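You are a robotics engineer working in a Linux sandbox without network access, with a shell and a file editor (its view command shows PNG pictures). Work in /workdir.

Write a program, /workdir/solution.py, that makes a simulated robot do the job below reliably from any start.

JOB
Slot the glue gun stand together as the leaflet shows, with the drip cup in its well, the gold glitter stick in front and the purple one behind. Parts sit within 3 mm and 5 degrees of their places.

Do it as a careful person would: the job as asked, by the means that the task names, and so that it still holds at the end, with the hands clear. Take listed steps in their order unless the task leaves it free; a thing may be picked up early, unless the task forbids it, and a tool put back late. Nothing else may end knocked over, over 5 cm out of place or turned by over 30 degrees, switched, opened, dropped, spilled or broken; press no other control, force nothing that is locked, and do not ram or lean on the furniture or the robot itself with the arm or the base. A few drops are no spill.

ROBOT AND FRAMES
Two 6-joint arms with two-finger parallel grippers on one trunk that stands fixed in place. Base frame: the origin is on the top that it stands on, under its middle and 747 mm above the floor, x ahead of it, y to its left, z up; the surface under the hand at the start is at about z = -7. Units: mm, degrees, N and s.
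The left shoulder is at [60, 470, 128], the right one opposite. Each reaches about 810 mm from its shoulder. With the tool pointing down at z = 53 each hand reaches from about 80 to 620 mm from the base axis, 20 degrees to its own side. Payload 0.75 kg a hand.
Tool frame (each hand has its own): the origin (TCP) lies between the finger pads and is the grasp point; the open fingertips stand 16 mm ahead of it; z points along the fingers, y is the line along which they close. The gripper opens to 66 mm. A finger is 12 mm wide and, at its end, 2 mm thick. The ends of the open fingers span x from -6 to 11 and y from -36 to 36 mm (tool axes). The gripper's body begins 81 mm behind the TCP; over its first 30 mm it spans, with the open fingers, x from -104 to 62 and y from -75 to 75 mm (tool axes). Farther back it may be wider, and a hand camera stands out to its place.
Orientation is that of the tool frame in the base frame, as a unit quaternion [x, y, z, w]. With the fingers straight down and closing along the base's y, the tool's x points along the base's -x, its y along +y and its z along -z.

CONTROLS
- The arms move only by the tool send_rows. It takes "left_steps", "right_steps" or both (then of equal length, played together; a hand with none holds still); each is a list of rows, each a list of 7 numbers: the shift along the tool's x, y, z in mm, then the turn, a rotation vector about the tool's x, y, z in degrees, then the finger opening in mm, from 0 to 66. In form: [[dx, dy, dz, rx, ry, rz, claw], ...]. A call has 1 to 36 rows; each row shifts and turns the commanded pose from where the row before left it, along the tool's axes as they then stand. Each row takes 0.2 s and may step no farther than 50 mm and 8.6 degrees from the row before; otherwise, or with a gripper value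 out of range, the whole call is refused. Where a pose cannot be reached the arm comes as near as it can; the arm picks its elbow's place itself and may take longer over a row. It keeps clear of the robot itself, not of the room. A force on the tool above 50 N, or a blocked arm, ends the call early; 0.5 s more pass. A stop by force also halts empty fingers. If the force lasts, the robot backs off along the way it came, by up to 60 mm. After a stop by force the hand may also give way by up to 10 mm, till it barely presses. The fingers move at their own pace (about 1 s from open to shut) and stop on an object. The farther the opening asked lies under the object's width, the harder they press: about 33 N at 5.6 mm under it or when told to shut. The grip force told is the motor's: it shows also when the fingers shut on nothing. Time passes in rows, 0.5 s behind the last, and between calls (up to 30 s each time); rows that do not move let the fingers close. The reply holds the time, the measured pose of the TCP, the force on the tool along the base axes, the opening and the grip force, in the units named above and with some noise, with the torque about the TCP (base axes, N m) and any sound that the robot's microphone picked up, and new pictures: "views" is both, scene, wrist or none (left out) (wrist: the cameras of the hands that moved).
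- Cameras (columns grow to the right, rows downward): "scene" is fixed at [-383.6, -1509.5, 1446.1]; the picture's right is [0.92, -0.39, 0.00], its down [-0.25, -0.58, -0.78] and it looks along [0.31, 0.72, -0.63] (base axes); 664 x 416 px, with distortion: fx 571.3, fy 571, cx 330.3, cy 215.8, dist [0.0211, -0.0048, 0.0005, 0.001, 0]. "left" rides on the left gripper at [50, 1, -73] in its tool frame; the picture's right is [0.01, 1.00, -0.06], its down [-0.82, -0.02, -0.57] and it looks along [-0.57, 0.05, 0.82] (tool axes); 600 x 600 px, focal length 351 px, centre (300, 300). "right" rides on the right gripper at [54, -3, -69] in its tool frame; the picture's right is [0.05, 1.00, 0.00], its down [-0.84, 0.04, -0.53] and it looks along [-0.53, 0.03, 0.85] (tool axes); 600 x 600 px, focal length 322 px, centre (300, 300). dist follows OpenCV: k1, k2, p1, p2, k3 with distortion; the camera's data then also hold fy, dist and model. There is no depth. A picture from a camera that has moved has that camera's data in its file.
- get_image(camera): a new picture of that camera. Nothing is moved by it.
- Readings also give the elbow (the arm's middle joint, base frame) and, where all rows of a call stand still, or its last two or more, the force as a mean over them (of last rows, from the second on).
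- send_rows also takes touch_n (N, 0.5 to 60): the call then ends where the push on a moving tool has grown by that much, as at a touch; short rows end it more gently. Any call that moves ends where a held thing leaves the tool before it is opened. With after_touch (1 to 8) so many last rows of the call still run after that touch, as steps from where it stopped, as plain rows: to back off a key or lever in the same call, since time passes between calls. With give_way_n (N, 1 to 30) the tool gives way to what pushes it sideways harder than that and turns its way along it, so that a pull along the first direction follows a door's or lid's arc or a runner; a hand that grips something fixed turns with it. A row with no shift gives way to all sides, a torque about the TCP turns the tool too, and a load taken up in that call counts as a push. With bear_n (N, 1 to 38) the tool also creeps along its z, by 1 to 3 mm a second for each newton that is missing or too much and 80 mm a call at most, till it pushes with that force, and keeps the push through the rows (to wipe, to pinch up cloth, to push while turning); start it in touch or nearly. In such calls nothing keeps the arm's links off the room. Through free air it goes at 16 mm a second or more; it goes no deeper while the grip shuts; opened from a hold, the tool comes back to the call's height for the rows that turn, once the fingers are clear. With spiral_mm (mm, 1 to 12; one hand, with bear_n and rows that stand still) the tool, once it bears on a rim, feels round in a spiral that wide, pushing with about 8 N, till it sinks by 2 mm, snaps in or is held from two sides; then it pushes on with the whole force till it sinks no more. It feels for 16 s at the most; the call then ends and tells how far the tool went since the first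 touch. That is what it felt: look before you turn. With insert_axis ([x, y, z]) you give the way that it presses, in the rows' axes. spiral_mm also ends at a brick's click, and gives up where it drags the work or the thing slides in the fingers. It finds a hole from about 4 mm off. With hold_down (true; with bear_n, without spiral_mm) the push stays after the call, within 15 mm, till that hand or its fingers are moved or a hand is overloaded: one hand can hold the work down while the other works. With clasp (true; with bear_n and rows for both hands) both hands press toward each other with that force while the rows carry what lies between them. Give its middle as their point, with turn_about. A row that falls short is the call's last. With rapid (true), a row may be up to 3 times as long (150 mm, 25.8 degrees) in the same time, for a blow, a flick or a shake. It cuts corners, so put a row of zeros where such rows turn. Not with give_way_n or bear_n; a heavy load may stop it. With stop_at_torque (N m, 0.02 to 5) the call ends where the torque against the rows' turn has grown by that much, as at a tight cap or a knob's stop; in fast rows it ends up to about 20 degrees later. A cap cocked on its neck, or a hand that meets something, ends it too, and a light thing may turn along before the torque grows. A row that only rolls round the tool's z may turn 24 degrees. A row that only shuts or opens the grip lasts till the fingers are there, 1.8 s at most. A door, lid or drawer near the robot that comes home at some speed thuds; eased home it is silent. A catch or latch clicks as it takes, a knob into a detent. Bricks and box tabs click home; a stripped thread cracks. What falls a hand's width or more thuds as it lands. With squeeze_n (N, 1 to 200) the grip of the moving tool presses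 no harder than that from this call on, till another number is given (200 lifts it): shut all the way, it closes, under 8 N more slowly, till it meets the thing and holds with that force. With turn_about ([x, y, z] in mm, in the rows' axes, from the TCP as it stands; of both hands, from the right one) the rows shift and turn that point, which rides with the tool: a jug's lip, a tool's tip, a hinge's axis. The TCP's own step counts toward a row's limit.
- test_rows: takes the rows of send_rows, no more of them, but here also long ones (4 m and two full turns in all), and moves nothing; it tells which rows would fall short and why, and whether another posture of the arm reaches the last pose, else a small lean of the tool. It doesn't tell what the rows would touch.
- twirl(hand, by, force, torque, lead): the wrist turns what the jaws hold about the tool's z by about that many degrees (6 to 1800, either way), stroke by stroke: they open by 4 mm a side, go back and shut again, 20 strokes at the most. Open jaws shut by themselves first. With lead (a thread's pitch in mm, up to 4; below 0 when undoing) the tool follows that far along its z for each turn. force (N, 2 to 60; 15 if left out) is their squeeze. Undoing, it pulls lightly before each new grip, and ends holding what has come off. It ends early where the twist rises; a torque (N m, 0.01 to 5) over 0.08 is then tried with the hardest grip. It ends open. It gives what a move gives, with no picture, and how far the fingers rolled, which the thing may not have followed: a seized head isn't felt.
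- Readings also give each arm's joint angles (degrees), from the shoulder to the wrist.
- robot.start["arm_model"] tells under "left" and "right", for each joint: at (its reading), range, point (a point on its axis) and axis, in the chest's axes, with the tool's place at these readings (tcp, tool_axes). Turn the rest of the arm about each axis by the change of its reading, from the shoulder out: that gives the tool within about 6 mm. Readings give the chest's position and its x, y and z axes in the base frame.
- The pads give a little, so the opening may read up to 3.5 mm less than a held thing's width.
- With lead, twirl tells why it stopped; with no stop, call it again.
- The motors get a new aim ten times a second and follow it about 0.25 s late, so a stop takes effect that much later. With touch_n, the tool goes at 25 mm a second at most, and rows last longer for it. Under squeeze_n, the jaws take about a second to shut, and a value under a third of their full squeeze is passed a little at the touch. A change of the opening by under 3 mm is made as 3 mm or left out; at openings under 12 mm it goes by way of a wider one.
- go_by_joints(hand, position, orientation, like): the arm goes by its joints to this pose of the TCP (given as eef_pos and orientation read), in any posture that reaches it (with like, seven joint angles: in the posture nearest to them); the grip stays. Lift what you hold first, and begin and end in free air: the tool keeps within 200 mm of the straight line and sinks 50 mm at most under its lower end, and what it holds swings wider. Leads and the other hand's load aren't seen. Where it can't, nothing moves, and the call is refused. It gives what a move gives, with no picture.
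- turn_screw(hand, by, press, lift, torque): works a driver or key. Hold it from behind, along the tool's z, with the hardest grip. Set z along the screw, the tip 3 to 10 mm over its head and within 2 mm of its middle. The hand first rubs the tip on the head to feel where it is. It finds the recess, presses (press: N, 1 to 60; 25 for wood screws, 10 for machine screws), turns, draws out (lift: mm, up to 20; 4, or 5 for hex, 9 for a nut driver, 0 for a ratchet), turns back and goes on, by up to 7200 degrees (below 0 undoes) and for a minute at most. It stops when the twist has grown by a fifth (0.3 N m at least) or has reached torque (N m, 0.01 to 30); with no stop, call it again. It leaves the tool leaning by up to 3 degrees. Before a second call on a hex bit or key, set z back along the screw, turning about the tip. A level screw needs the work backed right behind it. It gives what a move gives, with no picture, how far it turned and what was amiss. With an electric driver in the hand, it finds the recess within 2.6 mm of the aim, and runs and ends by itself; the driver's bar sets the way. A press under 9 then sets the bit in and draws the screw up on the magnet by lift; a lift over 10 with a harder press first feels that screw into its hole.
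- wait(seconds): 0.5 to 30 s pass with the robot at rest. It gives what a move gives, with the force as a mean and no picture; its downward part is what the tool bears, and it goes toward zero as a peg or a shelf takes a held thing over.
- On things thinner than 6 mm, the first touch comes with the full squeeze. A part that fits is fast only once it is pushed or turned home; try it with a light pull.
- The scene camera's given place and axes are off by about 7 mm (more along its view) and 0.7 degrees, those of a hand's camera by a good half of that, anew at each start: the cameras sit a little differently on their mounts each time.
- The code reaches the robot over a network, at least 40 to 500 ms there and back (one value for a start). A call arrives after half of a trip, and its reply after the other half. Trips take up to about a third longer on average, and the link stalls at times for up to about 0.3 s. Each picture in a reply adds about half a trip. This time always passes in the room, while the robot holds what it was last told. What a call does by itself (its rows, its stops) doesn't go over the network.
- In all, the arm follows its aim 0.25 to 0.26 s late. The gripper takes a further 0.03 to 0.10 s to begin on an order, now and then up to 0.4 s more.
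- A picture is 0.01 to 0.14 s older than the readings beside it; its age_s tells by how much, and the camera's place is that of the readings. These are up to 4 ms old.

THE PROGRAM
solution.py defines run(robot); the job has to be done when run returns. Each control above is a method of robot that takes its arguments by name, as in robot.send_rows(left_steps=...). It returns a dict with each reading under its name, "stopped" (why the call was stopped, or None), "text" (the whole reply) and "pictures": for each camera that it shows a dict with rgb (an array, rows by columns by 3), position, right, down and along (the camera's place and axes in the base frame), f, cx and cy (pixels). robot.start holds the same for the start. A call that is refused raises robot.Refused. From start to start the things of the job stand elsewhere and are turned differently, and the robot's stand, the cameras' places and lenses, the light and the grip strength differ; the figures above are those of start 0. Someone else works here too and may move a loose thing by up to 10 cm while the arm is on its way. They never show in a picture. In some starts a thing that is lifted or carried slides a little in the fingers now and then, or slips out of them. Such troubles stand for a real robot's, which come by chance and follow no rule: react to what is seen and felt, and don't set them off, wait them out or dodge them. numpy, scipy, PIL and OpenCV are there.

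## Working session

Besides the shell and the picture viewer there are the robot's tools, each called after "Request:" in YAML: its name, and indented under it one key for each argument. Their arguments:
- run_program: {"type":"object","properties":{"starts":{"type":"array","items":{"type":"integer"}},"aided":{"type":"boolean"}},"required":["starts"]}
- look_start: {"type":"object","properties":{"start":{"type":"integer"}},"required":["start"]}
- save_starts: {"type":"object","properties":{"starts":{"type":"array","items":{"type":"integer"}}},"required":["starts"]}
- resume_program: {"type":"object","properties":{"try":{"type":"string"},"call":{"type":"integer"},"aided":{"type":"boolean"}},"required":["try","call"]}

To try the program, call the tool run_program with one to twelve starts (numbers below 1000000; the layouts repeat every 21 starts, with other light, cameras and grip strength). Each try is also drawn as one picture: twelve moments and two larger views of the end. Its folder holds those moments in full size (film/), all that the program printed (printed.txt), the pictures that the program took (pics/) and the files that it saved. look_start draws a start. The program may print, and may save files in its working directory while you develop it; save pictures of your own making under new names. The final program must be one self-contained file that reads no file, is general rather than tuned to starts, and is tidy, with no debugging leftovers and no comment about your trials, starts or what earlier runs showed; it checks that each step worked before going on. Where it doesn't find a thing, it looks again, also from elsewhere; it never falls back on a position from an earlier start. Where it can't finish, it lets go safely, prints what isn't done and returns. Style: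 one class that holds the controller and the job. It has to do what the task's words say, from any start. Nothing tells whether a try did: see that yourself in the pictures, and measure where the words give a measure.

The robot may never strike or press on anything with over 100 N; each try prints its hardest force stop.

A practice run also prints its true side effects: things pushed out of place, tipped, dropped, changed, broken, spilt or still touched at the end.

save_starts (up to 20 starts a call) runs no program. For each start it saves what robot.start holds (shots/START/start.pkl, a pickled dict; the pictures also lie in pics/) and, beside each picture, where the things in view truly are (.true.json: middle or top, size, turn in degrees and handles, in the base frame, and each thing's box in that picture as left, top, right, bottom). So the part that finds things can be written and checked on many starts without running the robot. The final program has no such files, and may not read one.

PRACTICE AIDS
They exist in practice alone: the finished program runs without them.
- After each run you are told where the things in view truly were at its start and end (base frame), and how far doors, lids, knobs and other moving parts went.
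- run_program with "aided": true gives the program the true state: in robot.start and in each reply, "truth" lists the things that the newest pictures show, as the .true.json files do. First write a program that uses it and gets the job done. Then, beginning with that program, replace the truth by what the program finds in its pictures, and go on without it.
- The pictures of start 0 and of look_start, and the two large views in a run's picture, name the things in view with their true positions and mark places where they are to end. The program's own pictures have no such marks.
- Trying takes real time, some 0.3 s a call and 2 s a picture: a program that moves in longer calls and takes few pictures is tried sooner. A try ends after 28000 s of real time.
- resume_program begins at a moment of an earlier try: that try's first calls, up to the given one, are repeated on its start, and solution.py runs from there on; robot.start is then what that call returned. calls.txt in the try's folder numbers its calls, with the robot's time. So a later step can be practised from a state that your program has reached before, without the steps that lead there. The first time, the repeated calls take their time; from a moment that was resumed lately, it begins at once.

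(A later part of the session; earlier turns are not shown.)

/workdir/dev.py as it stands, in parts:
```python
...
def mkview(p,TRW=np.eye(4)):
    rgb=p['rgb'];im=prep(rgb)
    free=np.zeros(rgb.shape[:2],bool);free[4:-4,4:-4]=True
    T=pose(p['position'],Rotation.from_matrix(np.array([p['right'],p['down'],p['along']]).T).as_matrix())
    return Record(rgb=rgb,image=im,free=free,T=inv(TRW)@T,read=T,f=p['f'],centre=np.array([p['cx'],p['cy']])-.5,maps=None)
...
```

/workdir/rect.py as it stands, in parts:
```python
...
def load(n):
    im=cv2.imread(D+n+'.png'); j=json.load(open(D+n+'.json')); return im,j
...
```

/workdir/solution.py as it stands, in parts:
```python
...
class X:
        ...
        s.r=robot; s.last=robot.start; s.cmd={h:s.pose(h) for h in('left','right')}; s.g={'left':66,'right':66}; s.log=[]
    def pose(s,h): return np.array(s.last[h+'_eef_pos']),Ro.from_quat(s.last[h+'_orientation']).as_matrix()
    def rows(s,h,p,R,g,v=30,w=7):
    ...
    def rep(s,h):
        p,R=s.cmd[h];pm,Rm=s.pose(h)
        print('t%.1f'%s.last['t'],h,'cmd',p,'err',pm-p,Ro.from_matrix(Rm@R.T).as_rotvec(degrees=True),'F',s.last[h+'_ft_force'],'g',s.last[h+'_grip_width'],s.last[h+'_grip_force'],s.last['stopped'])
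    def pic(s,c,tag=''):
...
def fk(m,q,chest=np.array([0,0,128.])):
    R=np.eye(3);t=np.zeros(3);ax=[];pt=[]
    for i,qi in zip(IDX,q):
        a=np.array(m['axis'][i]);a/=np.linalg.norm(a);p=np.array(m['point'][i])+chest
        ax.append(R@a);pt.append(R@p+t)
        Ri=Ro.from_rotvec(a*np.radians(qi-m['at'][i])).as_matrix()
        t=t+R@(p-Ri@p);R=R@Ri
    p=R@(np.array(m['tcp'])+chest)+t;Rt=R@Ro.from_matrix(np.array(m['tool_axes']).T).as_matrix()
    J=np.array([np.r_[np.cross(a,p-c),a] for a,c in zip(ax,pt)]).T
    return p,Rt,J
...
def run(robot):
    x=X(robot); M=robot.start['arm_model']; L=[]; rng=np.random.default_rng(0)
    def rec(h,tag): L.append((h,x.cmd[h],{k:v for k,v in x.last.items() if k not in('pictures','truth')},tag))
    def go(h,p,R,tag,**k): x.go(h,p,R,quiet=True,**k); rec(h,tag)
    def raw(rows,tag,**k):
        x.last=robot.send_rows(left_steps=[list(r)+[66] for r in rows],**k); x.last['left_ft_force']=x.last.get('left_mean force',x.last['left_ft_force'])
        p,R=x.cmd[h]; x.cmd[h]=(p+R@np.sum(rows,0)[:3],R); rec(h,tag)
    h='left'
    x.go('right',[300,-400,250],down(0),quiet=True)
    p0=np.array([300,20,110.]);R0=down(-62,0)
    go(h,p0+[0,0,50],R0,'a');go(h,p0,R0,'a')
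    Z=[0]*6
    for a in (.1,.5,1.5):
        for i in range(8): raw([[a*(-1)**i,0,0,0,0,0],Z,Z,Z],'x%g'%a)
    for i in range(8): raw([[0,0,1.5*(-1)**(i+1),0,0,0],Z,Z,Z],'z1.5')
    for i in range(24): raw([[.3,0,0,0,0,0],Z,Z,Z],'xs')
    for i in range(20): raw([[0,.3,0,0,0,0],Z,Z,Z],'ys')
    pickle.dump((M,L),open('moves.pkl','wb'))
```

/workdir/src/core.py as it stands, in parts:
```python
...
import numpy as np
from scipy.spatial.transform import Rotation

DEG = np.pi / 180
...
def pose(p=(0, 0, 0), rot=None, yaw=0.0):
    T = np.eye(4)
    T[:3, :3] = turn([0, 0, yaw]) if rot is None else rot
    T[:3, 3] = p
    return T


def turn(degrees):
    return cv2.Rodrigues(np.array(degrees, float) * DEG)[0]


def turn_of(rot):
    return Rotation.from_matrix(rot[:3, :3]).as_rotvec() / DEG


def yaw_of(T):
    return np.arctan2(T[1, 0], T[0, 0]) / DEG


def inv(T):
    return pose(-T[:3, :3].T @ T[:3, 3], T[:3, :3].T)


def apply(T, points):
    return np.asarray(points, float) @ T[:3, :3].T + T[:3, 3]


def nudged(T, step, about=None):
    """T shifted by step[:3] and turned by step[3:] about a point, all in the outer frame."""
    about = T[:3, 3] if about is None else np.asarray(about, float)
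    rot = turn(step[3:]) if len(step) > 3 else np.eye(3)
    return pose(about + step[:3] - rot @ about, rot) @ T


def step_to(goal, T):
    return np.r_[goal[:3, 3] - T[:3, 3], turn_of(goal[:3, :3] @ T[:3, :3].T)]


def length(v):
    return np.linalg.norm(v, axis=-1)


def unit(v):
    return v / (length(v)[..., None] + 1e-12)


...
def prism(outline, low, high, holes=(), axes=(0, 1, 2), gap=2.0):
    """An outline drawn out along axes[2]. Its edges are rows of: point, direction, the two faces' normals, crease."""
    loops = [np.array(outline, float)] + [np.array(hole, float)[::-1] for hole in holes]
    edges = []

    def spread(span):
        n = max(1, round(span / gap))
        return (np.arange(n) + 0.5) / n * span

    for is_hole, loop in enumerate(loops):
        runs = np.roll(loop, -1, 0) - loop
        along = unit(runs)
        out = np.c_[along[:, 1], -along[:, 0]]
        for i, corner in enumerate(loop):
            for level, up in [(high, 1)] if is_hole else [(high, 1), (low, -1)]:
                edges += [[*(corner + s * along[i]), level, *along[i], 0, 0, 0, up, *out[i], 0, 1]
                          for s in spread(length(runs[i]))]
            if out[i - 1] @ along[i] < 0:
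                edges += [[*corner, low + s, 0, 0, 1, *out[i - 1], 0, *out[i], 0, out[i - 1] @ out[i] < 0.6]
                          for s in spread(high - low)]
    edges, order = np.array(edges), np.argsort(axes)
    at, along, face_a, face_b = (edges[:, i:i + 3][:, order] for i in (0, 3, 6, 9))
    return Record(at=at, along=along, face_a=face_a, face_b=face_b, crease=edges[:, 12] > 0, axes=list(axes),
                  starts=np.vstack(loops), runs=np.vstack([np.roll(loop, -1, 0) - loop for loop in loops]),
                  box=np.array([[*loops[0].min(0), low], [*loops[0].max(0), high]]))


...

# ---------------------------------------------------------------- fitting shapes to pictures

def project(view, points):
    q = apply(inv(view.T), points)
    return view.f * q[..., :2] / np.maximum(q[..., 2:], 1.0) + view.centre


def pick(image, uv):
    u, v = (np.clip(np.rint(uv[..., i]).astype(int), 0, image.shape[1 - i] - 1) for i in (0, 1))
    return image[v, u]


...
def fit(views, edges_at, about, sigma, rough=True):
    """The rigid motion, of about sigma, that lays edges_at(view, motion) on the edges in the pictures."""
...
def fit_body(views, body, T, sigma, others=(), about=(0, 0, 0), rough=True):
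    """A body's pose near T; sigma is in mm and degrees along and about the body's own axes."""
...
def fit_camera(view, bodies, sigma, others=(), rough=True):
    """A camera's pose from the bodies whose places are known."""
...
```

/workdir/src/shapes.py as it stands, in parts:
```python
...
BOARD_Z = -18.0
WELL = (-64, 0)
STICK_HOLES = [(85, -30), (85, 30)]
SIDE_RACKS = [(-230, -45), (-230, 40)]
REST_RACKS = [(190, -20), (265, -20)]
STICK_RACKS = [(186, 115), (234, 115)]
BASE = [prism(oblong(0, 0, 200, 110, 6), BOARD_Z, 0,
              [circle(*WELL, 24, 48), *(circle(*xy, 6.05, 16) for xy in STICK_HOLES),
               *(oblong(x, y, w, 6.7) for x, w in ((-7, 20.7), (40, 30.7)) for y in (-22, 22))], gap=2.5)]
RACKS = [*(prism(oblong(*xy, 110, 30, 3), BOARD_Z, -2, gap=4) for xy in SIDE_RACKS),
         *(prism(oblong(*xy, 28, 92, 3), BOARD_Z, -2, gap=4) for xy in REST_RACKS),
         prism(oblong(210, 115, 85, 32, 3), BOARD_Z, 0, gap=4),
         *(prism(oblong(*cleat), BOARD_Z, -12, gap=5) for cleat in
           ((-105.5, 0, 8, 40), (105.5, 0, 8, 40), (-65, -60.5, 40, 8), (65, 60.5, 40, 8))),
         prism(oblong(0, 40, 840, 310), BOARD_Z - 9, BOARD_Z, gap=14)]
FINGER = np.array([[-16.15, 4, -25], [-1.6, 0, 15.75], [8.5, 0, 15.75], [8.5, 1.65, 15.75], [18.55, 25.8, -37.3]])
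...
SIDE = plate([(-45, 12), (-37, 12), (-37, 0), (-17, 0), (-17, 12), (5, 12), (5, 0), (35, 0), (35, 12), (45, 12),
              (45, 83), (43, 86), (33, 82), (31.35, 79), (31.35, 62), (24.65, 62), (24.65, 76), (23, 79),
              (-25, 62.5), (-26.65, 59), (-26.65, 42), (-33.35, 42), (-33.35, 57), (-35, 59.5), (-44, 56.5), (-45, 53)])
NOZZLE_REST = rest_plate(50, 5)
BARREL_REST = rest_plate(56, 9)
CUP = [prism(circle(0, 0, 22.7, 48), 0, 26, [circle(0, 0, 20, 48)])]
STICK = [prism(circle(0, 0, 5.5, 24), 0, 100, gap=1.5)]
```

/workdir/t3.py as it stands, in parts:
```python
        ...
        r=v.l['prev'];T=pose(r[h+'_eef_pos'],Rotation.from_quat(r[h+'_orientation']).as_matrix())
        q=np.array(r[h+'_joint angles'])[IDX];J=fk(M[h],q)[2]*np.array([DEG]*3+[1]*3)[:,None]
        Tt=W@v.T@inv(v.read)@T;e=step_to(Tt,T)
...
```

View /workdir/pics/a.png

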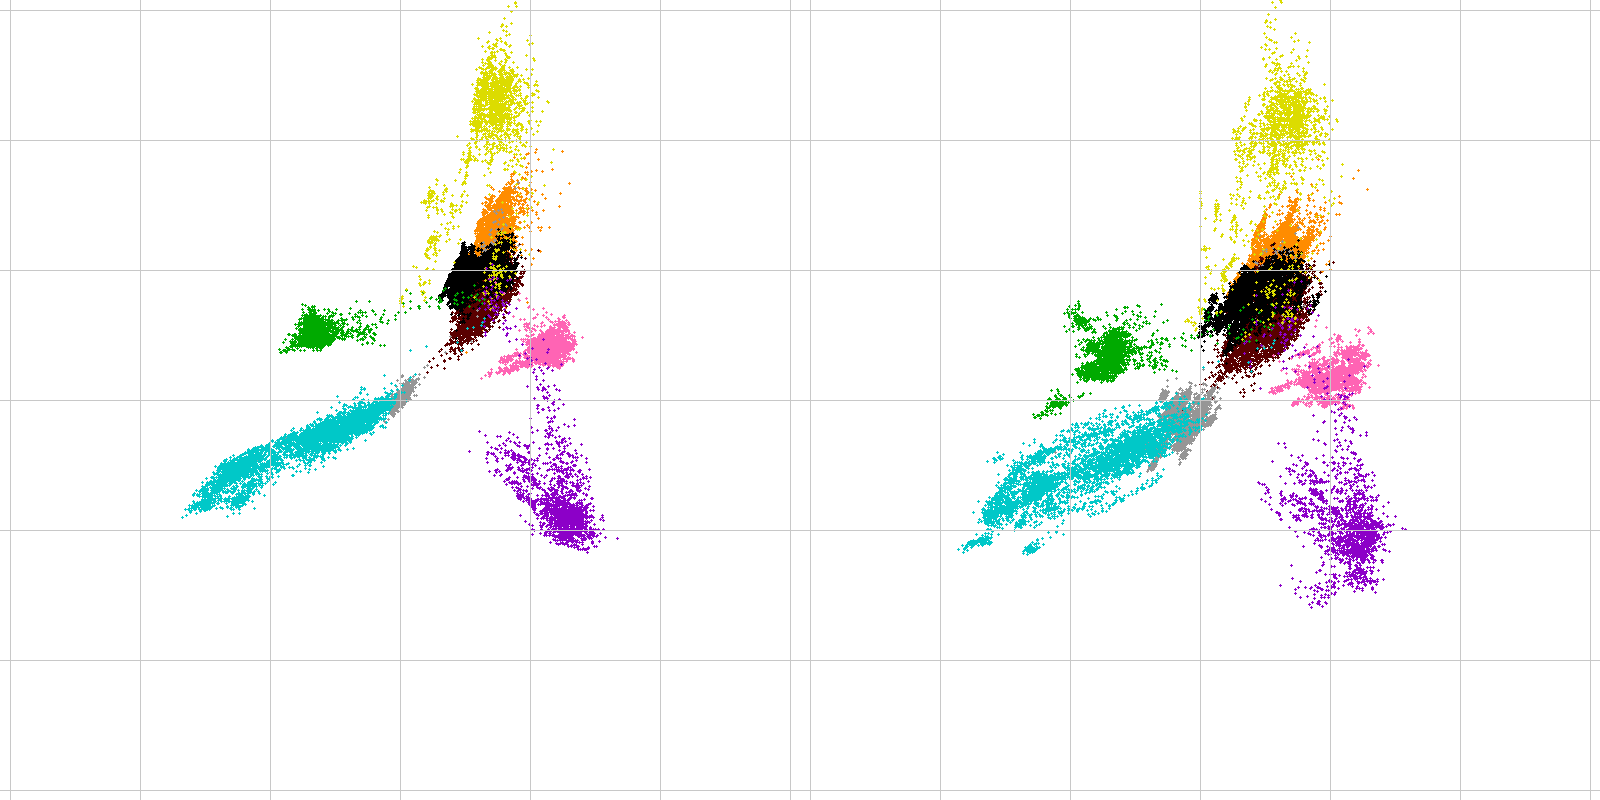

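```bash
cd /workdir; df -h . | tail -1; cat >> src/core.py <<'E'


def silhouette(view, solids, T):
    mask = np.zeros(view.free.shape, "u1")
    for s in solids:
        a, b = s.starts, s.starts + s.runs
        low, high = (np.full((len(a), 1), level) for level in s.box[:, 2])
        walls = np.stack([np.c_[a, low], np.c_[b, low], np.c_[b, high], np.c_[a, high]], 1)
        walls = apply(T, walls[..., np.argsort(s.axes)])[:s.corners]
        for face in [walls[:, 0], walls[:, 3], *walls]:
            fill(mask, view, face)
    return mask > 0


def fill(mask, view, polygon):
    """Draws what lies in front of the camera of a flat polygon."""
    depth = apply(inv(view.T), polygon)[:, 2] - 5
    if depth.min() < 0:
        pairs = zip(polygon, np.roll(polygon, -1, 0), depth, np.roll(depth, -1))
        polygon = [p for a, b, da, db in pairs
                   for p in [a] * int(da > 0) + ([a + (b - a) * da / (da - db)] if da * db < 0 else [])]
    if len(polygon):
        cv2.fillPoly(mask, [np.rint(project(view, polygon) * 8).astype("i4")], 1, shift=3)


def grown(mask, pixels):
    """The mask with its rim moved out by so many pixels, or in if they are below zero."""
    change = cv2.dilate if pixels > 0 else cv2.erode
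    return change(mask.astype("u1"), np.ones((2 * abs(pixels) + 1,) * 2, "u1")) > 0


# ---------------------------------------------------------------- the arms

def forward(arm, q):
    """The tool's pose at joint angles q, and how it moves with each degree of them."""
    T, axes, points = np.eye(4), [], []
    for axis, point, angle in zip(arm.axes, arm.points, q - arm.zero):
        axes.append(T[:3, :3] @ axis)
        points.append(apply(T, point))
        rot = turn(axis * angle)
        T = T @ pose(point - rot @ point, rot)
    T = T @ arm.home
    return T, np.c_[np.cross(axes, T[:3, 3] - points) * DEG, axes].T


def inverse(arm, T, q):
    """The joint angles near q that bring the tool to T, or None."""
    for _ in range(30):
        now, rates = forward(arm, q)
        error = step_to(T, now)
        if abs(error).max() < 1e-3:
            return q
        change = np.linalg.lstsq(rates, error, rcond=None)[0]
        q = q + change * min(1, 25 / abs(change).max())
        q[2] = max(q[2], 2)
    return None


def between(a, b, mm, degrees):
    """Evenly spaced poses after a, up to b."""
    step = step_to(b, a)
    n = int(max(length(step[:3]) / mm, length(step[3:]) / degrees)) + 1
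    return [nudged(a, step * (i + 1) / n) for i in range(n)]


def hand_pose(p, heading, lean=0.0):
    """A tool that points down with its camera looking toward the heading; lean swings the fingers that way."""
    return pose(p, turn([0, 0, heading]) @ turn([0, 180 - lean, 0]))


def raised(T, mm):
    return nudged(T, [0, 0, mm])
E
python - <<'E'
s=open('/workdir/src/core.py').read()
s=s.replace("box=np.array([[*loops","corners=len(loops[0]), box=np.array([[*loops")
open('/workdir/src/core.py','w').write(s)
E
cat >> src/shapes.py <<'E'

# Hues beside the board's own, as (log red / green, log yellow / blue).
HUES = [("plain", 0, 0), ("plain", 0.15, 0.3), ("plain", 0.3, -0.1), ("wood", 0.55, 0.7), ("wood", 0.5, 1.05),
        ("wood", 0.8, 0.95), ("wood", 0.75, 1.45), ("gold", 0.72, 2.15), ("pink", 1.1, 0.4), ("purple", 1.1, -0.7),
        ("green", -0.6, 0.55), ("teal", -0.55, -0.25), ("teal", -1.3, -0.55)]


def hues(image):
    red, green, blue = np.moveaxis(np.log(image + 0.004), -1, 0)
    return np.stack([red - green, (red + green) / 2 - blue], -1)


def coloured(view, colour):
    return np.array([name == colour for name, *_ in HUES])[view.hue] & view.free


def finger_lines(opening):
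    return [FINGER * [1, side, 1] + [0, side * opening / 2, 0] for side in (1, -1)]


def hand_blocks(opening):
    """The hand as convex blocks in the tool frame, each from two levels of (z, x from, x to, y from, y to)."""
    g = opening / 2
    levels = [[(-81, -104, 62, -75, 75), (-150, -104, 62, -75, 75)], [(-52, 34, 85, -26, 26), (-110, 34, 90, -26, 26)]]
    for s in (1, -1):
        knuckle = (-37, -21, 19, s * g, s * (g + 26))
        levels += [[(16, -3, 9, s * g, s * (g + 2)), knuckle], [knuckle, (-81, -36, 20, s * g, s * (g + 50))]]
    return [np.array([[x, y, z] for z, x0, x1, y0, y1 in block for x in (x0, x1) for y in (y0, y1)])
            for block in levels]
E
sed -i 's/^from scipy.spatial.transform import Rotation/from scipy.spatial import ConvexHull\nfrom scipy.spatial.transform import Rotation/' src/core.py
cat > src/ctl.py <<'E'


JOINTS = [0, 1, 3, 4, 5, 6]  # the readings' third joint is fixed
TRAVEL_Z = 190.0


class Setback(Exception):
    """A step did not work out."""


class StandBuilder:
    """Drives the two arms and builds the stand. Poses are in the stand's frame and at the kit's nominal size."""

    def __init__(self, robot):
        self.robot = robot
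        self.arms = [self.new_arm(name, 5 + 15 * i) for i, name in enumerate(("left", "right"))]
        self.left, self.right = self.arms
        self.take_readings(robot.start)
        # What the pictures calibrate: the stand's x, y, z, turn and size, and for each arm
        # the offsets of its joints, of its foot and of its camera.
        self.state = np.r_[315, -50, 20, -90, 1, np.zeros(30)]
        offsets = [1.2, 0.5, 0.5, 3, 2.5, 2.5] + [3] * 3 + [0.3] * 3 + [0.4] * 3
        self.doubt = np.diag(np.array([60, 120, 10, 6, 0.05] + offsets * 2) ** 2)
        self.base = Record(solids=BASE, T=np.eye(4))
        self.racks = Record(solids=RACKS, T=np.eye(4))
        self.parts = kit()

    def new_arm(self, name, slot):
        start = self.robot.start
        model, chest = start["arm_model"][name], np.array(start["chest position"])
        home = pose(model["tcp"] + chest, Rotation.from_matrix(np.transpose(model["tool_axes"])).as_matrix())
        mount = inv(home) @ self.camera_reading(start["pictures"][name])
        play = np.array([0.2, 0.9, 0.45, 0.2, 0.3, 0.25])
        return Record(name=name, slot=slot, home=home, aim=home, axes=unit(np.array(model["axis"])[JOINTS]),
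                      points=np.array(model["point"])[JOINTS] + chest, zero=np.array(model["at"])[JOINTS],
                      limits=np.array(model["range"])[JOINTS], told_mount=mount, mount=mount, claw=66.0,
                      lag=np.array([play, -play]) + [0, 0.4, 0, 0, 0, 0], part=None, grip=None, view=None)

    def other(self, arm):
        return self.right if arm is self.left else self.left

    # ------------------------------------------------------------ readings and calibration

    @staticmethod
    def camera_reading(picture):
        axes = np.transpose([picture["right"], picture["down"], picture["along"]])
        return pose(picture["position"], Rotation.from_matrix(axes).as_matrix())

    def take_readings(self, reply):
        for arm in self.arms:
            T = pose(reply[arm.name + "_eef_pos"], Rotation.from_quat(reply[arm.name + "_orientation"]).as_matrix())
            told = np.array(reply[arm.name + "_joint angles"])[JOINTS]
            finer = inverse(arm, T, told)
            arm.q = told if finer is None else finer
            arm.width = reply[arm.name + "_grip_width"]
            arm.force = np.array(reply.get(arm.name + "_mean force", reply[arm.name + "_ft_force"]))

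    @property
    def size(self):
        return self.state[4]

    def tool(self, arm, q=None, state=None, camera=False):
        """Where the tool, or its camera, truly is at these joint readings."""
        state = self.state if state is None else state
        own = state[arm.slot:arm.slot + 15]
        T = nudged(forward(arm, (arm.q if q is None else q) + own[:6])[0], own[6:9])
        if camera:
            T = T @ nudged(arm.mount, own[9:], (0, 0, 10))
        T = inv(pose(state[:3], yaw=state[3])) @ T
        return pose(T[:3, 3] / state[4], T[:3, :3])

    def joints_for(self, arm, T, near=None, spare=3.0):
        """The joint readings that truly put the tool at T, or None if it is out of reach."""
        own = self.state[arm.slot:arm.slot + 15]
        T = nudged(pose(self.state[:3], yaw=self.state[3]) @ pose(T[:3, 3] * self.size, T[:3, :3]), -own[6:9])
        if near is None:
            out = T[:3, 3] - arm.points[0]
            bearing, up = np.arctan2(out[1], out[0]) / DEG, arm.axes[0, 2]
            roll = (bearing - np.arctan2(-T[0, 1], T[1, 1]) / DEG + 180) % 360 - 180
            near = np.array([bearing * up, 20, 70, 0, 80, roll * up])
        q = inverse(arm, T, near + own[:6])
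        if q is None:
            return None
        q = q - own[:6]
        low = arm.limits[:, 0] + spare + [0, 0, 15 + spare, 0, 0, 0]
        return q if (q > low).all() and (q < arm.limits[:, 1] - spare).all() else None

    def camera_rates(self, arm, q, state):
        """The camera's pose, and how it moves with the calibration."""
        T = self.tool(arm, q, state, camera=True)
        rates = np.zeros((6, len(state)))
        for i in [*range(5), *range(arm.slot, arm.slot + 15)]:
            rates[:, i] = step_to(self.tool(arm, q, state + 1e-4 * np.eye(len(state))[i], camera=True), T) / 1e-4
        return T, rates

    def calibrate(self, arm, q, seen):
        """A Kalman step that takes in where a picture showed the camera to be."""
        state = self.state
        for _ in range(3):
            T, rates = self.camera_rates(arm, q, state)
            gain = self.doubt @ rates.T @ np.linalg.inv(rates @ self.doubt @ rates.T + seen.doubt)
            state = self.state + gain @ (step_to(seen.T, T) + rates @ (state - self.state))
        self.state, self.doubt = state, self.doubt - gain @ rates @ self.doubt
        self.doubt = (self.doubt + self.doubt.T) / 2

    # ------------------------------------------------------------ moving

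    def send(self, arm, aims, rest=1, **options):
        """Sends the arm through these aims (joint angles). False if it was stopped on the way."""
        rows, poses, at = [], [], arm.aim
        for q in aims:
            for T in between(at, forward(arm, q)[0], 48, 8.3):
                step = inv(at) @ T
                shift, spin = np.round(step[:3, 3], 1), np.round(turn_of(step), 2)  # as fine as the robot takes them
                at = at @ pose(shift, turn(spin))
                rows.append([*shift.tolist(), *spin.tolist(), arm.claw])
                poses.append(at)
        rows, poses = rows + [[0.0] * 6 + [arm.claw]] * rest, poses + [at] * rest
        for i in range(0, len(rows), 36):
            reply = self.robot.send_rows(**{arm.name + "_steps": rows[i:i + 36]}, **options)
            self.take_readings(reply)
            arm.aim = poses[i:i + 36][-1]
            if reply["stopped"] or "out of reach" in reply["text"]:
                dbg("STOP", arm.name, reply["stopped"], "reach" in reply["text"], step_to(forward(arm, arm.q)[0], arm.aim))  #DBG
                arm.aim = forward(arm, arm.q)[0]
                return False
        return True

    @staticmethod
    def aim_for(arm, q, change):
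        """The aim that gets the joints to q against their friction; a joint with no change is left slack."""
        return q - arm.lag.mean(0) + np.clip(change / 0.05, -1, 1) * (arm.lag[0] - arm.lag[1]) / 2

    def shift_joints(self, arm, change, learn=True):
        """A small move in free air, which also shows how far each joint trails its aim."""
        before, aim = arm.q, self.aim_for(arm, arm.q + change, np.sign(change))
        done = self.send(arm, [aim], rest=2)
        if done and learn:
            for i in np.flatnonzero(change):
                way, moved = int(change[i] > 0), abs(arm.q[i] - before[i]) > 0.08
                miss = arm.q[i] - aim[i] - arm.lag[way, i] if moved else -np.sign(change[i]) * max(abs(change[i]), 0.1)
                arm.lag[way, i] += 0.5 * np.clip(miss, -0.6, 0.6)
        return done

    def route(self, arm, poses, speed):
        q, at, aims = arm.q, self.tool(arm), []
        for goal in poses:
            for T in between(at, goal, speed, 7):
                after = self.joints_for(arm, T, q, spare=-1 if len(aims) < 3 else 1)
                if after is None:
                    return None
                aims.append(self.aim_for(arm, after, after - q))
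                q = after
            at = goal
        return aims

    def go(self, arm, *poses, speed=28.0):
        """Moves the tool along straight lines through the poses."""
        aims = self.route(arm, poses, speed)
        if aims is None:
            raise Setback(f"the {arm.name} hand can't reach")
        if not self.send(arm, aims):
            raise Setback(f"the {arm.name} hand was stopped")

    def settle(self, arm, T, mm=0.9, tries=4):
        """Corrects what friction has left the tool short of T."""
        for _ in range(tries):
            error = step_to(T, self.tool(arm))
            q = self.joints_for(arm, T, arm.q, spare=0)
            if q is None or (length(error[:2]) < mm and abs(error[2]) < 2 * mm and length(error[3:]) < 0.7 * mm):
                break
            change = q - arm.q
            self.shift_joints(arm, change * (abs(change) > [0.06, 0.12, 0.12, 0.12, 0.12, 0.12]))
            dbg("  settle", error, "->", step_to(T, self.tool(arm)))  #DBG

    def travel(self, arm, T):
        """Up, across above everything on the board, and down to T."""
        here = self.tool(arm)
        height = TRAVEL_Z if arm.part else TRAVEL_Z - 45
        up, over = (raised(X, max(height - X[2, 3], 0)) for X in (here, T))
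        if up[2, 3] > here[2, 3] + 8:
            self.go(arm, up)
        if self.route(arm, [over, T], 28) is not None:
            return self.go(arm, over, T)
        q = self.joints_for(arm, over)
        if q is None:
            raise Setback(f"the {arm.name} hand can't reach")
        if not self.send(arm, np.linspace(arm.q, q, int(abs(q - arm.q).max() / 4) + 2)[1:]):
            raise Setback(f"the {arm.name} hand was stopped")
        self.go(arm, T)

    def set_claw(self, arm, opening, **options):
        arm.claw = float(opening)
        self.send(arm, [], rest=3, **options)

    # ------------------------------------------------------------ seeing

    def picture(self, arm):
        picture = self.robot.get_image(camera=arm.name)["pictures"][arm.name]
        image = cv2.GaussianBlur((picture["rgb"].astype("f4") / 255) ** 2.2, (0, 0), 0.6)
        free = np.zeros(image.shape[:2], bool)
        free[4:-4, 4:-4] = True
        q = inverse(arm, self.camera_reading(picture) @ inv(arm.told_mount), arm.q)
        return Record(image=image, free=free, f=picture["f"], centre=np.array([picture["cx"], picture["cy"]]) - 0.5,
                      maps=None, q=arm.q if q is None else q)

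    def find_mount(self, arm, view):
        """Where the camera sits on the hand, from the fingers in its picture."""
        shares = [(1, 0, 0.03, 0.8, 40), (1, 2, 0.2, 0.8, 12), (3, 4, 0.05, 0.6, 40)]
        at, along = np.hstack([[line[a] + np.linspace(*share)[:, None] * (line[b] - line[a]),
                                np.tile(unit(line[b] - line[a]), (share[2], 1))]
                               for line in finger_lines(arm.width) for a, b, *share in shares])

        def edges_at(v, motion):
            points = apply(motion, at)
            uv = project(v, points)
            keep = pick(v.free, uv)
            normal = unit((project(v, points + along) - uv)[:, ::-1] * [1, -1])
            return Record(at=points[keep], uv=uv[keep], normal=normal[keep])

        view.T = arm.told_mount
        seen = fit([view], edges_at, (0, 0, 10), [4, 4, 4, 0.1, 0.1, 0.3])
        dbg("mount", arm.name, seen.step, seen.match)  #DBG
        if seen.match > 0.45:
            arm.mount = inv(seen.motion) @ arm.told_mount
        return seen.match > 0.45

    def mask_hands(self, arm, view, both=True):
        mask = np.zeros(view.free.shape, "u1")
        own = Record(T=arm.mount, f=view.f, centre=view.centre)
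        for line, side in zip(finger_lines(arm.width), (1, -1)):
            uv = project(own, [line[0] * 2 - line[1], *line, line[-1] + [0, side * 80, 0]])
            cv2.fillPoly(mask, [np.vstack([uv, uv[-1] + [0, 1500], uv[0] + [0, 900]]).astype("i4")], 1)
        if both:
            other = self.other(arm)
            for block in hand_blocks(other.width):
                corners = apply(self.tool(other), block / self.size)
                for face in ConvexHull(block).simplices:
                    fill(mask, view, corners[face])
        view.free = view.free & ~grown(mask, 4)

    def guess_camera(self, view):
        """The camera's pose, shifted so that the base-shaped patch of wood in its picture lies at the origin."""
        xs, ys = np.arange(-330, 330, 3), np.arange(-180, 180, 3)
        points = np.dstack([*np.meshgrid(xs, ys), np.zeros((len(ys), len(xs)))])
        uv = project(view, points)
        seen = pick(view.free, uv)
        warmth = pick(hues(view.image).sum(2), uv)
        if seen.sum() < 500:
            return view.T
        wood = seen * np.where(warmth > np.percentile(warmth[seen], 25) + 1.3, 1, -1)
        pattern = np.pad(np.ones((35, 64), "f4"), 8, constant_values=-0.6)
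        row, column = np.unravel_index(np.argmax(cv2.filter2D(wood.astype("f4"), -1, pattern)), wood.shape)
        return nudged(view.T, -points[row, column])

    def things(self):
        for arm in self.arms:
            if arm.part:
                arm.part.T = self.tool(arm) @ arm.grip
        return [self.base, self.racks] + [part for part in self.parts if part.T is not None]

    def look(self, arm, at_stand=False, first=False):
        """A picture from a hand's camera, with the camera's pose found from the base and the racks in it."""
        view = self.picture(arm)
        mounted = not first or self.find_mount(arm, view)
        joints = np.arange(arm.slot, arm.slot + 6)
        self.doubt[joints, joints] += np.array([0.04, 0.04, 0.05, 0.12, 0.12, 0.12]) ** 2
        view.T, rates = self.camera_rates(arm, view.q, self.state)
        self.mask_hands(arm, view, both=not first)
        sigma = np.minimum(2 * np.sqrt(np.diag(rates @ self.doubt @ rates.T)), [12, 12, 12, 3, 3, 3])
        known = [self.base] if at_stand else [self.base, self.racks]  # the base has play between its cleats
        others = [thing for thing in self.things() if not any(thing is k for k in known)]
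        if first:
            view.T, sigma = self.guess_camera(view), [12, 12, 12, 3, 3, 3]
            view.T = fit_camera(view, [self.base], sigma).T
        seen = fit_camera(view, known, sigma, others)
        view.placed = mounted and seen.match > (0.55 if first else 0.4) and seen.count > (300 if first else 40)
        if view.placed:
            self.calibrate(arm, view.q, seen)
        view.T = self.tool(arm, view.q, camera=True)
        board = silhouette(view, RACKS[-1:], np.eye(4)) & view.free & ~silhouette(view, BASE, np.eye(4))
        if board.sum() > 15000 or arm.view is None:
            tint = np.median(view.image[board if board.any() else view.free], 0)
            view.tint = tint / tint.mean()
        else:
            view.tint = arm.view.tint
        hue = hues(cv2.GaussianBlur(view.image, (0, 0), 0.7) / view.tint)
        view.hue = np.argmin([(hue[..., 0] - a) ** 2 + (hue[..., 1] - b) ** 2 for _, a, b in HUES], 0)
        arm.view = view
        dbg_look(self, arm, view, seen)  #DBG
        return view
E
cat > src/devhook.py <<'E'


import pickle as _pk, time as _time, os as _os
np.set_printoptions(precision=2, suppress=True, linewidth=200)
_L = Record(f=None, calls=[], n=0, views=[], t0=_time.time())
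def dbg(*a):
    if _L.f is None: _L.f = open(_os.environ.get('DBG', 'dbg.txt'), 'w')
    print('[%d]' % len(_L.calls), *[('%.2f' % x if isinstance(x, float) else x) for x in a], file=_L.f, flush=True)
def dbg_look(job, arm, view, seen):
    view.n = _L.n - 1
    dbg('look #%d' % view.n, arm.name, 'm%.2f n%d' % (seen.match, seen.count), seen.step, 'k%.3f' % job.size)
    _L.views.append(dict(n=view.n, T=view.T, f=view.f, centre=view.centre, free=np.packbits(view.free), parts=[(p.name, p.T) for p in job.parts], hand=arm.name, tint=view.tint))
def dbg_fit(views, part, T):
    for v in views:
        for d in _L.views:
            if d['n'] == v.n: d['parts'] = [(n, T if n == part.name else X) for n, X in d['parts']]
class _Spy:
    def __init__(s, r): s.r = r; s.start = r.start; s.Refused = r.Refused
    def __getattr__(s, name):
        def call(**k):
            r = getattr(s.r, name)(**k)
            c = {a: b for a, b in r.items() if a != 'pictures'}
            c['pictures'] = {h: {**p, 'rgb': cv2.imencode('.png', p['rgb'])[1]} for h, p in r.get('pictures', {}).items()}
            _L.n += len(c['pictures']); _L.calls.append((name, k, c))
            for ln in r['text'].split('\n'):
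                if not ln.startswith(('t:', 'left_', 'right_', 'chest', 'left joints', 'right joints', 'taken')): dbg('TEXT', ln)
            return r
        return call
_run = run
def run(robot):
    try: _run(_Spy(robot))
    finally:
        dbg('real time', _time.time() - _L.t0, 'cpu', _time.process_time())
        _pk.dump((robot.start, _L.calls, _L.views), open(_os.environ.get('DUMP', 'calls.pkl'), 'wb'))
E
cat > src/job.py <<'E'

    def viewpoint(self, arm, target, headings, distance, slant):
        """A tool pose from which the camera sees a point, slant degrees from above, below the fingers in its picture."""
        for heading in headings:
            for below in (14, 24, 4, -8):
                T = hand_pose((0, 0, 0), heading, slant + below - 35)
                sight = turn([0, 0, heading]) @ [np.sin(slant * DEG), 0, -np.cos(slant * DEG)]
                T[:3, 3] = target - distance * sight - T[:3, :3] @ arm.mount[:3, 3]
                if self.reaches(arm, T, raised(T, max(TRAVEL_Z - 45 - T[2, 3], 0))):
                    yield T

    def reaches(self, arm, *poses):
        return all(self.joints_for(arm, T, spare=5) is not None for T in poses)

    def park(self, arm):
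        """Takes a hand to its own end of the board, from where it overlooks the rest."""
        side = 1 if arm is self.left else -1
        x, y, _ = apply(inv(pose(self.state[:3], yaw=self.state[3])), [300, 0, 0]) / self.size
        self.travel(arm, hand_pose((-side * 270 + x / 3, y, 220), 90 - side * 85))

    def survey(self):
        """Finds the base with each hand's camera, and so calibrates the arms."""
        for arm in sorted(self.arms, key=lambda a: -self.tool(a)[2, 3]):
            self.park(arm)
        for arm, side in zip(self.arms, (1, -1)):
            spots = [(200, 0, 230, 85, -12), (130, -20, 200, 60, -10), (330, 0, 230, 85, -10), (60, 0, 200, 85, 0)]
            good = 0
            for spot in [None] + spots:
                if spot:
                    x, y, z, heading, lean = spot
                    T = hand_pose((-side * x, y, z), 90 - side * heading, lean)
                    if not self.reaches(arm, T):
                        continue
                    self.travel(arm, T)
                good += self.look(arm, first=not good).placed
                if good == 2:
                    break
            if not good:
                raise Setback("the stand's base can't be found")
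            self.park(arm)

    # ------------------------------------------------------------ finding the parts

    def evidence(self, view, part):
        """The pixels that may show the part, and those where it would show if it were there."""
        own, open_ = coloured(view, part.colour), view.free.copy()
        for thing in self.things()[2:]:
            if thing is not part:
                hidden = grown(silhouette(view, thing.solids, thing.T), 2)
                open_ &= ~hidden if thing.colour == part.colour else ~hidden | own
        fixed = grown(silhouette(view, BASE + RACKS[:-1], np.eye(4)), 3)
        if part.colour == "wood":
            open_ &= ~fixed
        return Record(own=own & open_, open=open_, fixed=fixed)

    @staticmethod
    def overlap(view, evidence, part, T):
        """How well the part at T covers the pixels of its colour around it, and over how many pixels that is told."""
        shape = silhouette(view, part.solids, T)
        near = grown(shape, 12) & evidence.own
        expected = shape & evidence.open & (~evidence.fixed | evidence.own)
        union = (expected | near).sum()
        return (shape & near).sum() / (union + 30), union

    def confirm(self, views, part, T, sigma, proofs=None):
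        """Fits the part near T and judges the fit by edges and colour."""
        seen = fit_body(views, part, T, sigma, self.things(), part.middle)
        proofs = proofs or [self.evidence(view, part) for view in views]
        cover, pixels = np.transpose([self.overlap(v, proof, part, seen.T) for v, proof in zip(views, proofs)])
        seen.cover = cover @ pixels / (pixels.sum() + 1)
        seen.good = seen.match > 0.42 and seen.count > 40 and seen.cover > part.cover
        dbg("   confirm", part.name, "m%.2f n%d c%.2f" % (seen.match, seen.count, seen.cover), seen.T[:3, 3], turn_of(seen.T), seen.good)  #DBG
        return seen

    def spot(self, view, part):
        """The part's pose in one view: where it was last seen, in a rack, or wherever its colour shows."""
        proof = self.evidence(view, part)
        for T in [part.T] * (part.T is not None) + part.racks:
            if self.overlap(view, proof, part, T)[0] > 0.25:
                seen = self.confirm([view], part, T, self.resting(part, T, 2, 2), [proof])
                if seen.good:
                    return seen.T
        count, labels, stats, middles = cv2.connectedComponentsWithStats(grown(grown(proof.own, -1), 3).astype("u1"))
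        guesses = []
        for i in 1 + np.argsort(-stats[1:, 4])[:6]:
            sight = view.T[:3, :3] @ [*(middles[i] - view.centre) / view.f, 1]
            for lying in part.lies:
                middle = apply(lying, part.middle)
                at = view.T[:3, 3] + sight * (BOARD_Z + middle[2] - view.T[2, 3]) / min(sight[2], -1e-3)
                if stats[i, 4] > 150 and abs(at[0]) < 440 and -150 < at[1] < 200:
                    for yaw in range(0, 360, 15):
                        T = pose(at, yaw=yaw) @ pose(-middle) @ lying
                        guesses.append((self.overlap(view, proof, part, T)[0], T))
        fits = [self.confirm([view], part, T, self.resting(part, T, 4, 6), [proof])
                for cover, T in sorted(guesses, key=lambda g: -g[0])[:4] if cover > 0.25]
        fits = [seen for seen in fits if seen.good]
        return max(fits, key=lambda seen: seen.match + seen.cover).T if fits else None

    @staticmethod
    def resting(part, T, mm, degrees):
        """The doubt in the pose of a part that rests on something level, in its own axes."""
        up = abs(T[2, :3])
        return np.r_[mm + (0.4 - mm) * up, (0.6 + (degrees - 0.6) * up) * [1, 1, 0.01 if part.round else 1]]

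    def find(self, part):
        arm = self.left if part.colour in ("wood", "teal") else self.right
        for target in [None, (-200, 0), (200, 0), (0, 100)]:
            if target:
                T = next(self.viewpoint(arm, np.r_[target, 0], [10 if arm is self.left else 170], 290, 15), None)
                if T is None:
                    continue
                self.travel(arm, T)
            T = self.spot(self.look(arm), part)
            if T is not None:
                part.T = T
                dbg_fit([arm.view], part, T)  #DBG
                return
        raise Setback(f"the {part.name} can't be found")

    # ------------------------------------------------------------ taking a part

    def clearance(self, T, opening, things):
        """How far the hand at T stays from the things and the board, up to 20 mm."""
        points = np.vstack([apply(inv(T) @ thing.T, s.at) for thing in things for s in thing.solids]) * self.size
        points, gap = points[length(points) < 220], 20.0
        for block in hand_blocks(opening):
            planes = ConvexHull(block).equations
            corners = apply(T, block / self.size)
            floor = np.where((abs(corners[:, :2]) < [100, 55]).all(1), 0, BOARD_Z)
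            gap = min(gap, (corners[:, 2] - floor).min(),
                      (points @ planes[:, :3].T + planes[:, 3]).max(1).min(initial=gap))
        return gap

    def plan_grasp(self, part):
        """The hand and the grasp with which the part can be both taken and put in its seat."""
        others, plans = [thing for thing in self.things() if thing is not part], []
        for arm, lean in itertools.product(self.arms, (0, 10, 20, 30, 40, -12)):
            for heading in range(0, 360, 30 if part.round else 180):
                hold = hand_pose(part.hold, heading, lean) @ pose((-3, 0, 0))
                start = (pose(part.T[:3, 3], part.T[:3, :3] @ turn([0, 0, -yaw_of(part.T)])) if part.round else part.T)
                taking = self.ease(arm, start @ hold, part, others)
                if taking is None:
                    continue
                for spin in part.spins:
                    seat = part.seat @ pose(yaw=spin - heading * part.round)
                    putting = self.ease(arm, seat @ hold, part, others)
                    if putting is not None:
                        plans.append(Record(arm=arm, hold=hold, seat=seat, start=start, ease=taking + putting - abs(lean - 5) / 10,
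                                            lean=lean, heading=heading, spin=spin,  #DBG
                                            ))
        if not plans:
            raise Setback(f"no hand can take the {part.name} to its place")
        plan = max(plans, key=lambda p: p.ease)
        dbg("plan", plan.arm.name, plan.lean, plan.heading, plan.spin, plan.ease, len(plans))  #DBG
        part.T = plan.start
        return plan

    def ease(self, arm, T, part, others):
        """A score for working at T: room around the hand and joints far from their ends. None if it can't be done."""
        q = self.joints_for(arm, T, spare=6)
        if q is None or not self.reaches(arm, raised(T, TRAVEL_Z - T[2, 3])):
            return None
        gap = self.clearance(T, part.opening, others)
        if gap < 1.5:
            return None
        return min(gap, 8) / 2 - max(55 - q[2], 0) / 8 - max(abs(q[5]) - 60, 0) / 30 - max(35 - q[4], 0) / 5

    def take(self, part, plan):
        arm = plan.arm
        arm.claw = 66.0
        self.travel(arm, raised(part.T @ plan.hold, 60))
        T = self.spot(self.look(arm), part)
        if T is None or length(T[:3, 3] - part.T[:3, 3]) > 12:
            part.T = T
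            raise Setback(f"the {part.name} has moved")
        part.T, arm.claw = T, float(part.opening)
        dbg_fit([arm.view], part, T)  #DBG
        self.go(arm, raised(T @ plan.hold, 42))
        self.go(arm, raised(T @ plan.hold, 3), speed=10)
        self.settle(arm, T @ plan.hold)
        seen = self.confirm([self.look(arm)], part, T, self.resting(part, T, 1.5, 1.5))
        dbg_fit([arm.view], part, seen.T)  #DBG
        if seen.good:
            part.T = seen.T
            self.settle(arm, part.T @ plan.hold)
        self.set_claw(arm, 0, squeeze_n=part.squeeze)
        dbg("grip", arm.width, step_to(self.tool(arm), part.T @ plan.hold))  #DBG
        if not part.width - 5 < arm.width / self.size < part.width + 3:
            self.set_claw(arm, part.opening)
            raise Setback(f"the grip missed the {part.name}")
        arm.part, arm.grip = part, inv(self.tool(arm)) @ part.T
        self.go(arm, raised(self.tool(arm), 22), speed=4)

    # ------------------------------------------------------------ putting a part in its seat

    def watch(self, arm, sigma):
        """Measures the held part against the base with both cameras."""
        part = arm.part
        views = [self.look(arm, at_stand=True), self.look(self.other(arm), at_stand=True)]
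        sigma = np.array(sigma) * [1, 1, 1, 1, 1, 0.01 if part.round else 1]
        seen = self.confirm(views, part, self.tool(arm) @ arm.grip, sigma)
        dbg_fit(views, part, seen.T)  #DBG
        dbg("   watch step", seen.step, "sd", np.sqrt(np.diag(seen.doubt)))  #DBG
        arm.q = views[0].q
        if seen.match > 0.4:
            arm.grip = inv(self.tool(arm)) @ seen.T
        return seen

    def line_up(self, arm, entry):
        """Turns the wrist until lowering the shoulder alone would carry the part to its entry."""
        for i in range(14):
            T = self.tool(arm) @ arm.grip
            rates = np.transpose([step_to(self.tool(arm, arm.q + 0.01 * one) @ arm.grip, T) / 0.01 for one in np.eye(6)])
            error = step_to(entry, T)
            left = error - rates[:, 1] * error[2] / rates[2, 1]
            dbg("  line", left, "z", error[2], arm.lag[:, 3:].ravel())  #DBG
            if length(left[:2]) < 0.25 and abs(left[5]) < 0.2:
                return i
            change = np.zeros(6)
            change[[1, 3, 4, 5]] = np.linalg.solve(rates[np.ix_([0, 1, 2, 5], [1, 3, 4, 5])], error[[0, 1, 2, 5]])
            self.shift_joints(arm, change * (abs(change) > [9, 9, 9, 0.035, 0.035, 0.12]))
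        return i

    def put(self, part, plan):
        arm, seat = plan.arm, plan.seat
        entry = raised(seat, part.depth)
        watcher = self.other(arm)
        headings = (135, 120, 150) if watcher is self.right else (25, 40, 10)
        self.travel(watcher, next(self.viewpoint(watcher, entry[:3, 3] + [0, 0, 10], headings, 270, 50)))
        self.travel(arm, raised(entry, 30) @ inv(arm.grip))
        self.watch(arm, [3, 1, 3, 2, 4, 2])
        self.go(arm, raised(entry, 9) @ inv(arm.grip), speed=5)
        self.settle(arm, raised(entry, 5) @ inv(arm.grip))
        for _ in range(4):
            self.watch(arm, [1, 1, 1, 1, 1, 1])
            if self.line_up(arm, entry) == 0:
                break
        for _ in range(3):
            self.shift_joints(arm, np.array([0, 0.4, 0, 0, 0, 0]), learn=False)
            dbg("lower", step_to(self.tool(arm) @ arm.grip, entry), arm.force)  #DBG
        self.watch(arm, [1, 1, 1, 1, 1, 1])
        dbg("lowered", step_to(self.tool(arm) @ arm.grip, entry), arm.force)  #DBG
        self.go(arm, raised(seat, -3) @ inv(arm.grip), speed=3)
        dbg("pushed", step_to(self.tool(arm) @ arm.grip, seat), arm.force)  #DBG
        self.watch(arm, [1, 1, 2, 1, 1, 1])
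        dbg("pushed", step_to(self.tool(arm) @ arm.grip, seat), arm.force)  #DBG
        self.things()
        arm.part = None
        self.set_claw(arm, part.opening)
        self.go(arm, raised(self.tool(arm), 50), speed=8)
        views = [self.look(a, at_stand=True) for a in self.arms]
        part.T = self.confirm(views, part, part.T, [1, 1, 2, 1, 1, 1]).T
        dbg_fit(views, part, part.T)  #DBG
        dbg("RESULT", part.name, step_to(part.T, seat))  #DBG

    def build(self):
        self.survey()
        for part in self.parts[:NPARTS]:
            self.find(part)
            for arm in self.arms:
                for p in self.parts:
                    if p.T is None:
                        p.T = self.spot(arm.view, p)
            plan = self.plan_grasp(part)
            self.take(part, plan)
            self.put(part, plan)
            for arm in self.arms:
                arm.claw = 66.0
                self.park(arm)

NPARTS = 3


def run(robot):
    StandBuilder(robot).build()
E
cat > src/kit.py <<'E'


def kit():
    """The loose parts in the leaflet's order.

    seat: where it belongs; depth: how far it slides in; spins: turns that leave it the same; hold: where it is
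    gripped; lies: how it can rest on a level top; cover: how much of it shows its colour at the least.
    """
    def part(name, solids, colour, seat, depth, height, hold, **more):
        return Record(**{**dict(name=name, solids=solids, colour=colour, seat=seat, depth=depth, hold=hold, T=None,
                                middle=np.array([0, 0, height / 2]), width=6, opening=26, squeeze=200, cover=0.6,
                                round=False, spins=[0], racks=[], lies=[np.eye(4)], done=False), **more})

    sides = [pose((*xy, -14)) for xy in SIDE_RACKS]
    rests = dict(spins=[0, 180], racks=[pose((*xy, -14), yaw=90) for xy in REST_RACKS])
    sticks = dict(round=True, spins=range(0, 360, 30), width=11, opening=30,
                  racks=[pose((*xy, -14)) for xy in STICK_RACKS])
    return [part("back side", SIDE, "wood", pose((20, 22, -12)), 12, 80, (0, 0, 56), racks=sides[::-1]),
            part("front side", SIDE, "wood", pose((20, -22, -12)), 12, 80, (0, 0, 56), racks=sides),
            part("nozzle rest", NOZZLE_REST, "pink", pose((-10, 0, 16), yaw=90), 33, 50, (0, 0, 32), **rests),
            part("barrel rest", BARREL_REST, "green", pose((48, 0, 36), yaw=90), 33, 56, (0, 0, 36), **rests),
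            part("drip cup", CUP, "teal", pose((*WELL, -12)), 12, 26, (0, 0, 31), round=True, spins=range(0, 360, 30),
                 width=45, opening=64, squeeze=14, cover=0.4),
            part("purple stick", STICK, "purple", pose((*STICK_HOLES[1], -14)), 14, 100, (0, 0, 84), **sticks),
            part("gold stick", STICK, "gold", pose((*STICK_HOLES[0], -14)), 14, 100, (0, 0, 84), **sticks)]
E
cat > build.sh <<'E'
#!/bin/bash
# build.sh [final]
cd /workdir
if [ "$1" = final ]; then cat src/{core,shapes,kit,ctl,job}.py | grep -v '#DBG' > solution.py
else cat src/{core,shapes,kit,ctl,job,devhook}.py $1 > solution.py; fi
python -c "import ast;ast.parse(open('solution.py').read())"; wc -l solution.py
E
chmod +x build.sh; ./build.sh
cat > t8.py <<'E'
import pickle,json,time
from solution import *
import solution
class R:
    Refused=Exception
    def __init__(s,st): s.start=st
    def get_image(s,camera): return s.start
for s in range(20):
    st=pickle.load(open(f'shots/{s}/start.pkl','rb'));T=json.load(open(f'shots/{s}/pics/000_scene.true.json'))['things']
    b=[t for t in T if t['name']=='stand base'][0]
    j=StandBuilder(R(st));t=time.time();pl=[bool(j.look(a,first=True).placed) for a in j.arms];t1=time.time()
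    for a in j.arms:
        for p in j.parts:
            if p.T is None and a.view.placed: p.T=j.spot(a.view,p)
    t2=time.time();o=''
    for p in j.parts:
        if p.T is None: o+=' -';continue
        if s in(0,8,13,19):
            try: q=j.plan_grasp(p);o+=' %s%d/%d/%d'%(q.arm.name[0],q.lean,q.heading,q.spin);p.T=q.seat
            except Setback: o+=' X'
        else: o+=' (%d,%d)'%tuple(p.T[:2,3])
    print(s,pl,j.state[:5]-[*b['centre'][:2],b['foot_top_z'][1],b['yaw'],b['size'][0]/200],o,'%.1f %.1f %.1f'%(t1-t,t2-t1,time.time()-t2))
E
python t8.py; grep mount dbg.txt | head -4;  grep mount dbg.txt | awk '{print $NF}' | sort | head -3
```

```text
/dev/vda        252G  2.0G   80G   3% /
1039 solution.py
0 [True, True] [-5.79 -4.49  2.23  0.8  -0.01]  l20/0/0 - r10/0/0 r0/0/0 l0/0/0 r10/90/180 - 0.8 0.7 7.4
1 [True, True] [-1.9  -6.63  1.93  1.71 -0.  ]  (-229,39) - (190,-20) (265,-20) (-133,93) (234,115) - 0.8 0.7 0.0
2 [True, False] [-6.57 -2.42 -4.02 -2.59  0.01]  (-230,-45) - - - (-27,92) - - 0.6 0.4 0.0
3 [True, True] [ 4.97  0.65 -2.19 -0.57  0.01]  (-230,39) - (189,-20) (264,-20) (-121,103) (234,115) - 0.7 0.7 0.0
4 [True, True] [ 3.61  2.08 -2.36 -0.24  0.01]  (-230,40) (-230,-44) (189,-20) (265,-20) (-60,106) (234,115) - 0.6 0.7 0.0
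5 [True, False] [ 1.07 -4.83 -1.49 -1.77  0.01]  (-230,40) (-230,-44) - - (-192,101) - - 0.5 0.3 0.0
6 [True, True] [ 7.29  0.06 -6.22 -0.01  0.02]  (-230,39) - (190,-20) (265,-20) (-162,86) (234,115) - 0.6 0.7 0.0
7 [True, True] [ 7.5   5.52 -1.17  0.29  0.01]  (-229,40) - (285,-21) (190,-20) (-101,127) (234,115) - 0.6 0.9 0.0
8 [True, True] [ 4.29  0.16 -3.53  0.02  0.01]  l10/0/0 - r20/0/0 r0/0/0 l0/0/0 r10/90/180 - 0.6 0.7 8.0
9 [True, True] [ 4.76 -0.67  2.6  -1.67 -0.  ]  (-230,40) (-230,-44) (214,-21) (265,-20) (-91,129) (234,115) - 0.7 0.9 0.0
10 [True, True] [ 5.53  1.94 -1.48 -2.44  0.01]  (-230,40) - (169,-3) (265,-20) (-186,83) (234,114) - 0.7 0.9 0.0
11 [True, True] [ 7.48  3.9  -4.27 -1.15  0.01]  (-230,40) - (241,-29) (189,-19) (-2,135) (234,115) - 0.7 0.8 0.0
12 [True, True] [-2.86 -2.21 -0.16 -0.51  0.  ]  (-230,39) (-230,-45) (265,-19) (189,-20) (-69,100) (234,115) - 0.6 0.7 0.0
13 [True, False] [ 5.61 -6.49 -4.22 -0.54  0.02]  r30/180/0 r20/180/0 - - l40/0/0 - - 0.6 0.3 2.1
14 [True, True] [ 0.66 -0.76 -1.01  1.04  0.  ]  (-230,39) - (190,-20) (265,-20) (-181,117) (234,116) - 0.7 0.7 0.0
15 [True, True] [ 7.15 -1.1   0.08 -1.44  0.  ]  (-230,39) (-230,-45) (264,-20) (190,-20) (-27,112) (234,115) - 0.6 0.8 0.0
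16 [True, True] [ 4.35  3.26 -3.81 -1.26  0.02]  (-230,39) (-229,-45) (265,-20) (189,-20) (-106,116) (234,116) (185,114) 0.7 0.5 0.0
17 [False, True] [ 7.11  4.87 -8.53  0.01  0.03]  - - (189,-20) (265,-20) (-31,137) (234,115) - 0.5 0.5 0.0
18 [True, True] [ 6.55 -1.85 -9.2  -2.3   0.03]  (-230,40) - (265,-20) (190,-20) (-188,78) (234,116) - 0.7 0.7 0.0
19 [True, True] [ 4.04 -0.09 -1.71  1.23  0.01]  r40/180/0 r20/180/0 r10/0/0 r10/180/180 r10/150/30 r10/90/180 r10/60/150 0.6 0.7 11.9
[0] mount left [ 1.54 -0.35  2.86  0.03  0.    0.11] 0.92
[0] mount right [ 8.18  0.54 -0.53 -0.01 -0.01 -0.21] 0.91
[0] mount left [ 1.67 -1.73 -1.63  0.01 -0.01  0.24] 0.93
[0] mount right [-1.4  -3.52 -1.79 -0.02 -0.02  0.16] 0.93
0.85
0.85
0.85
```

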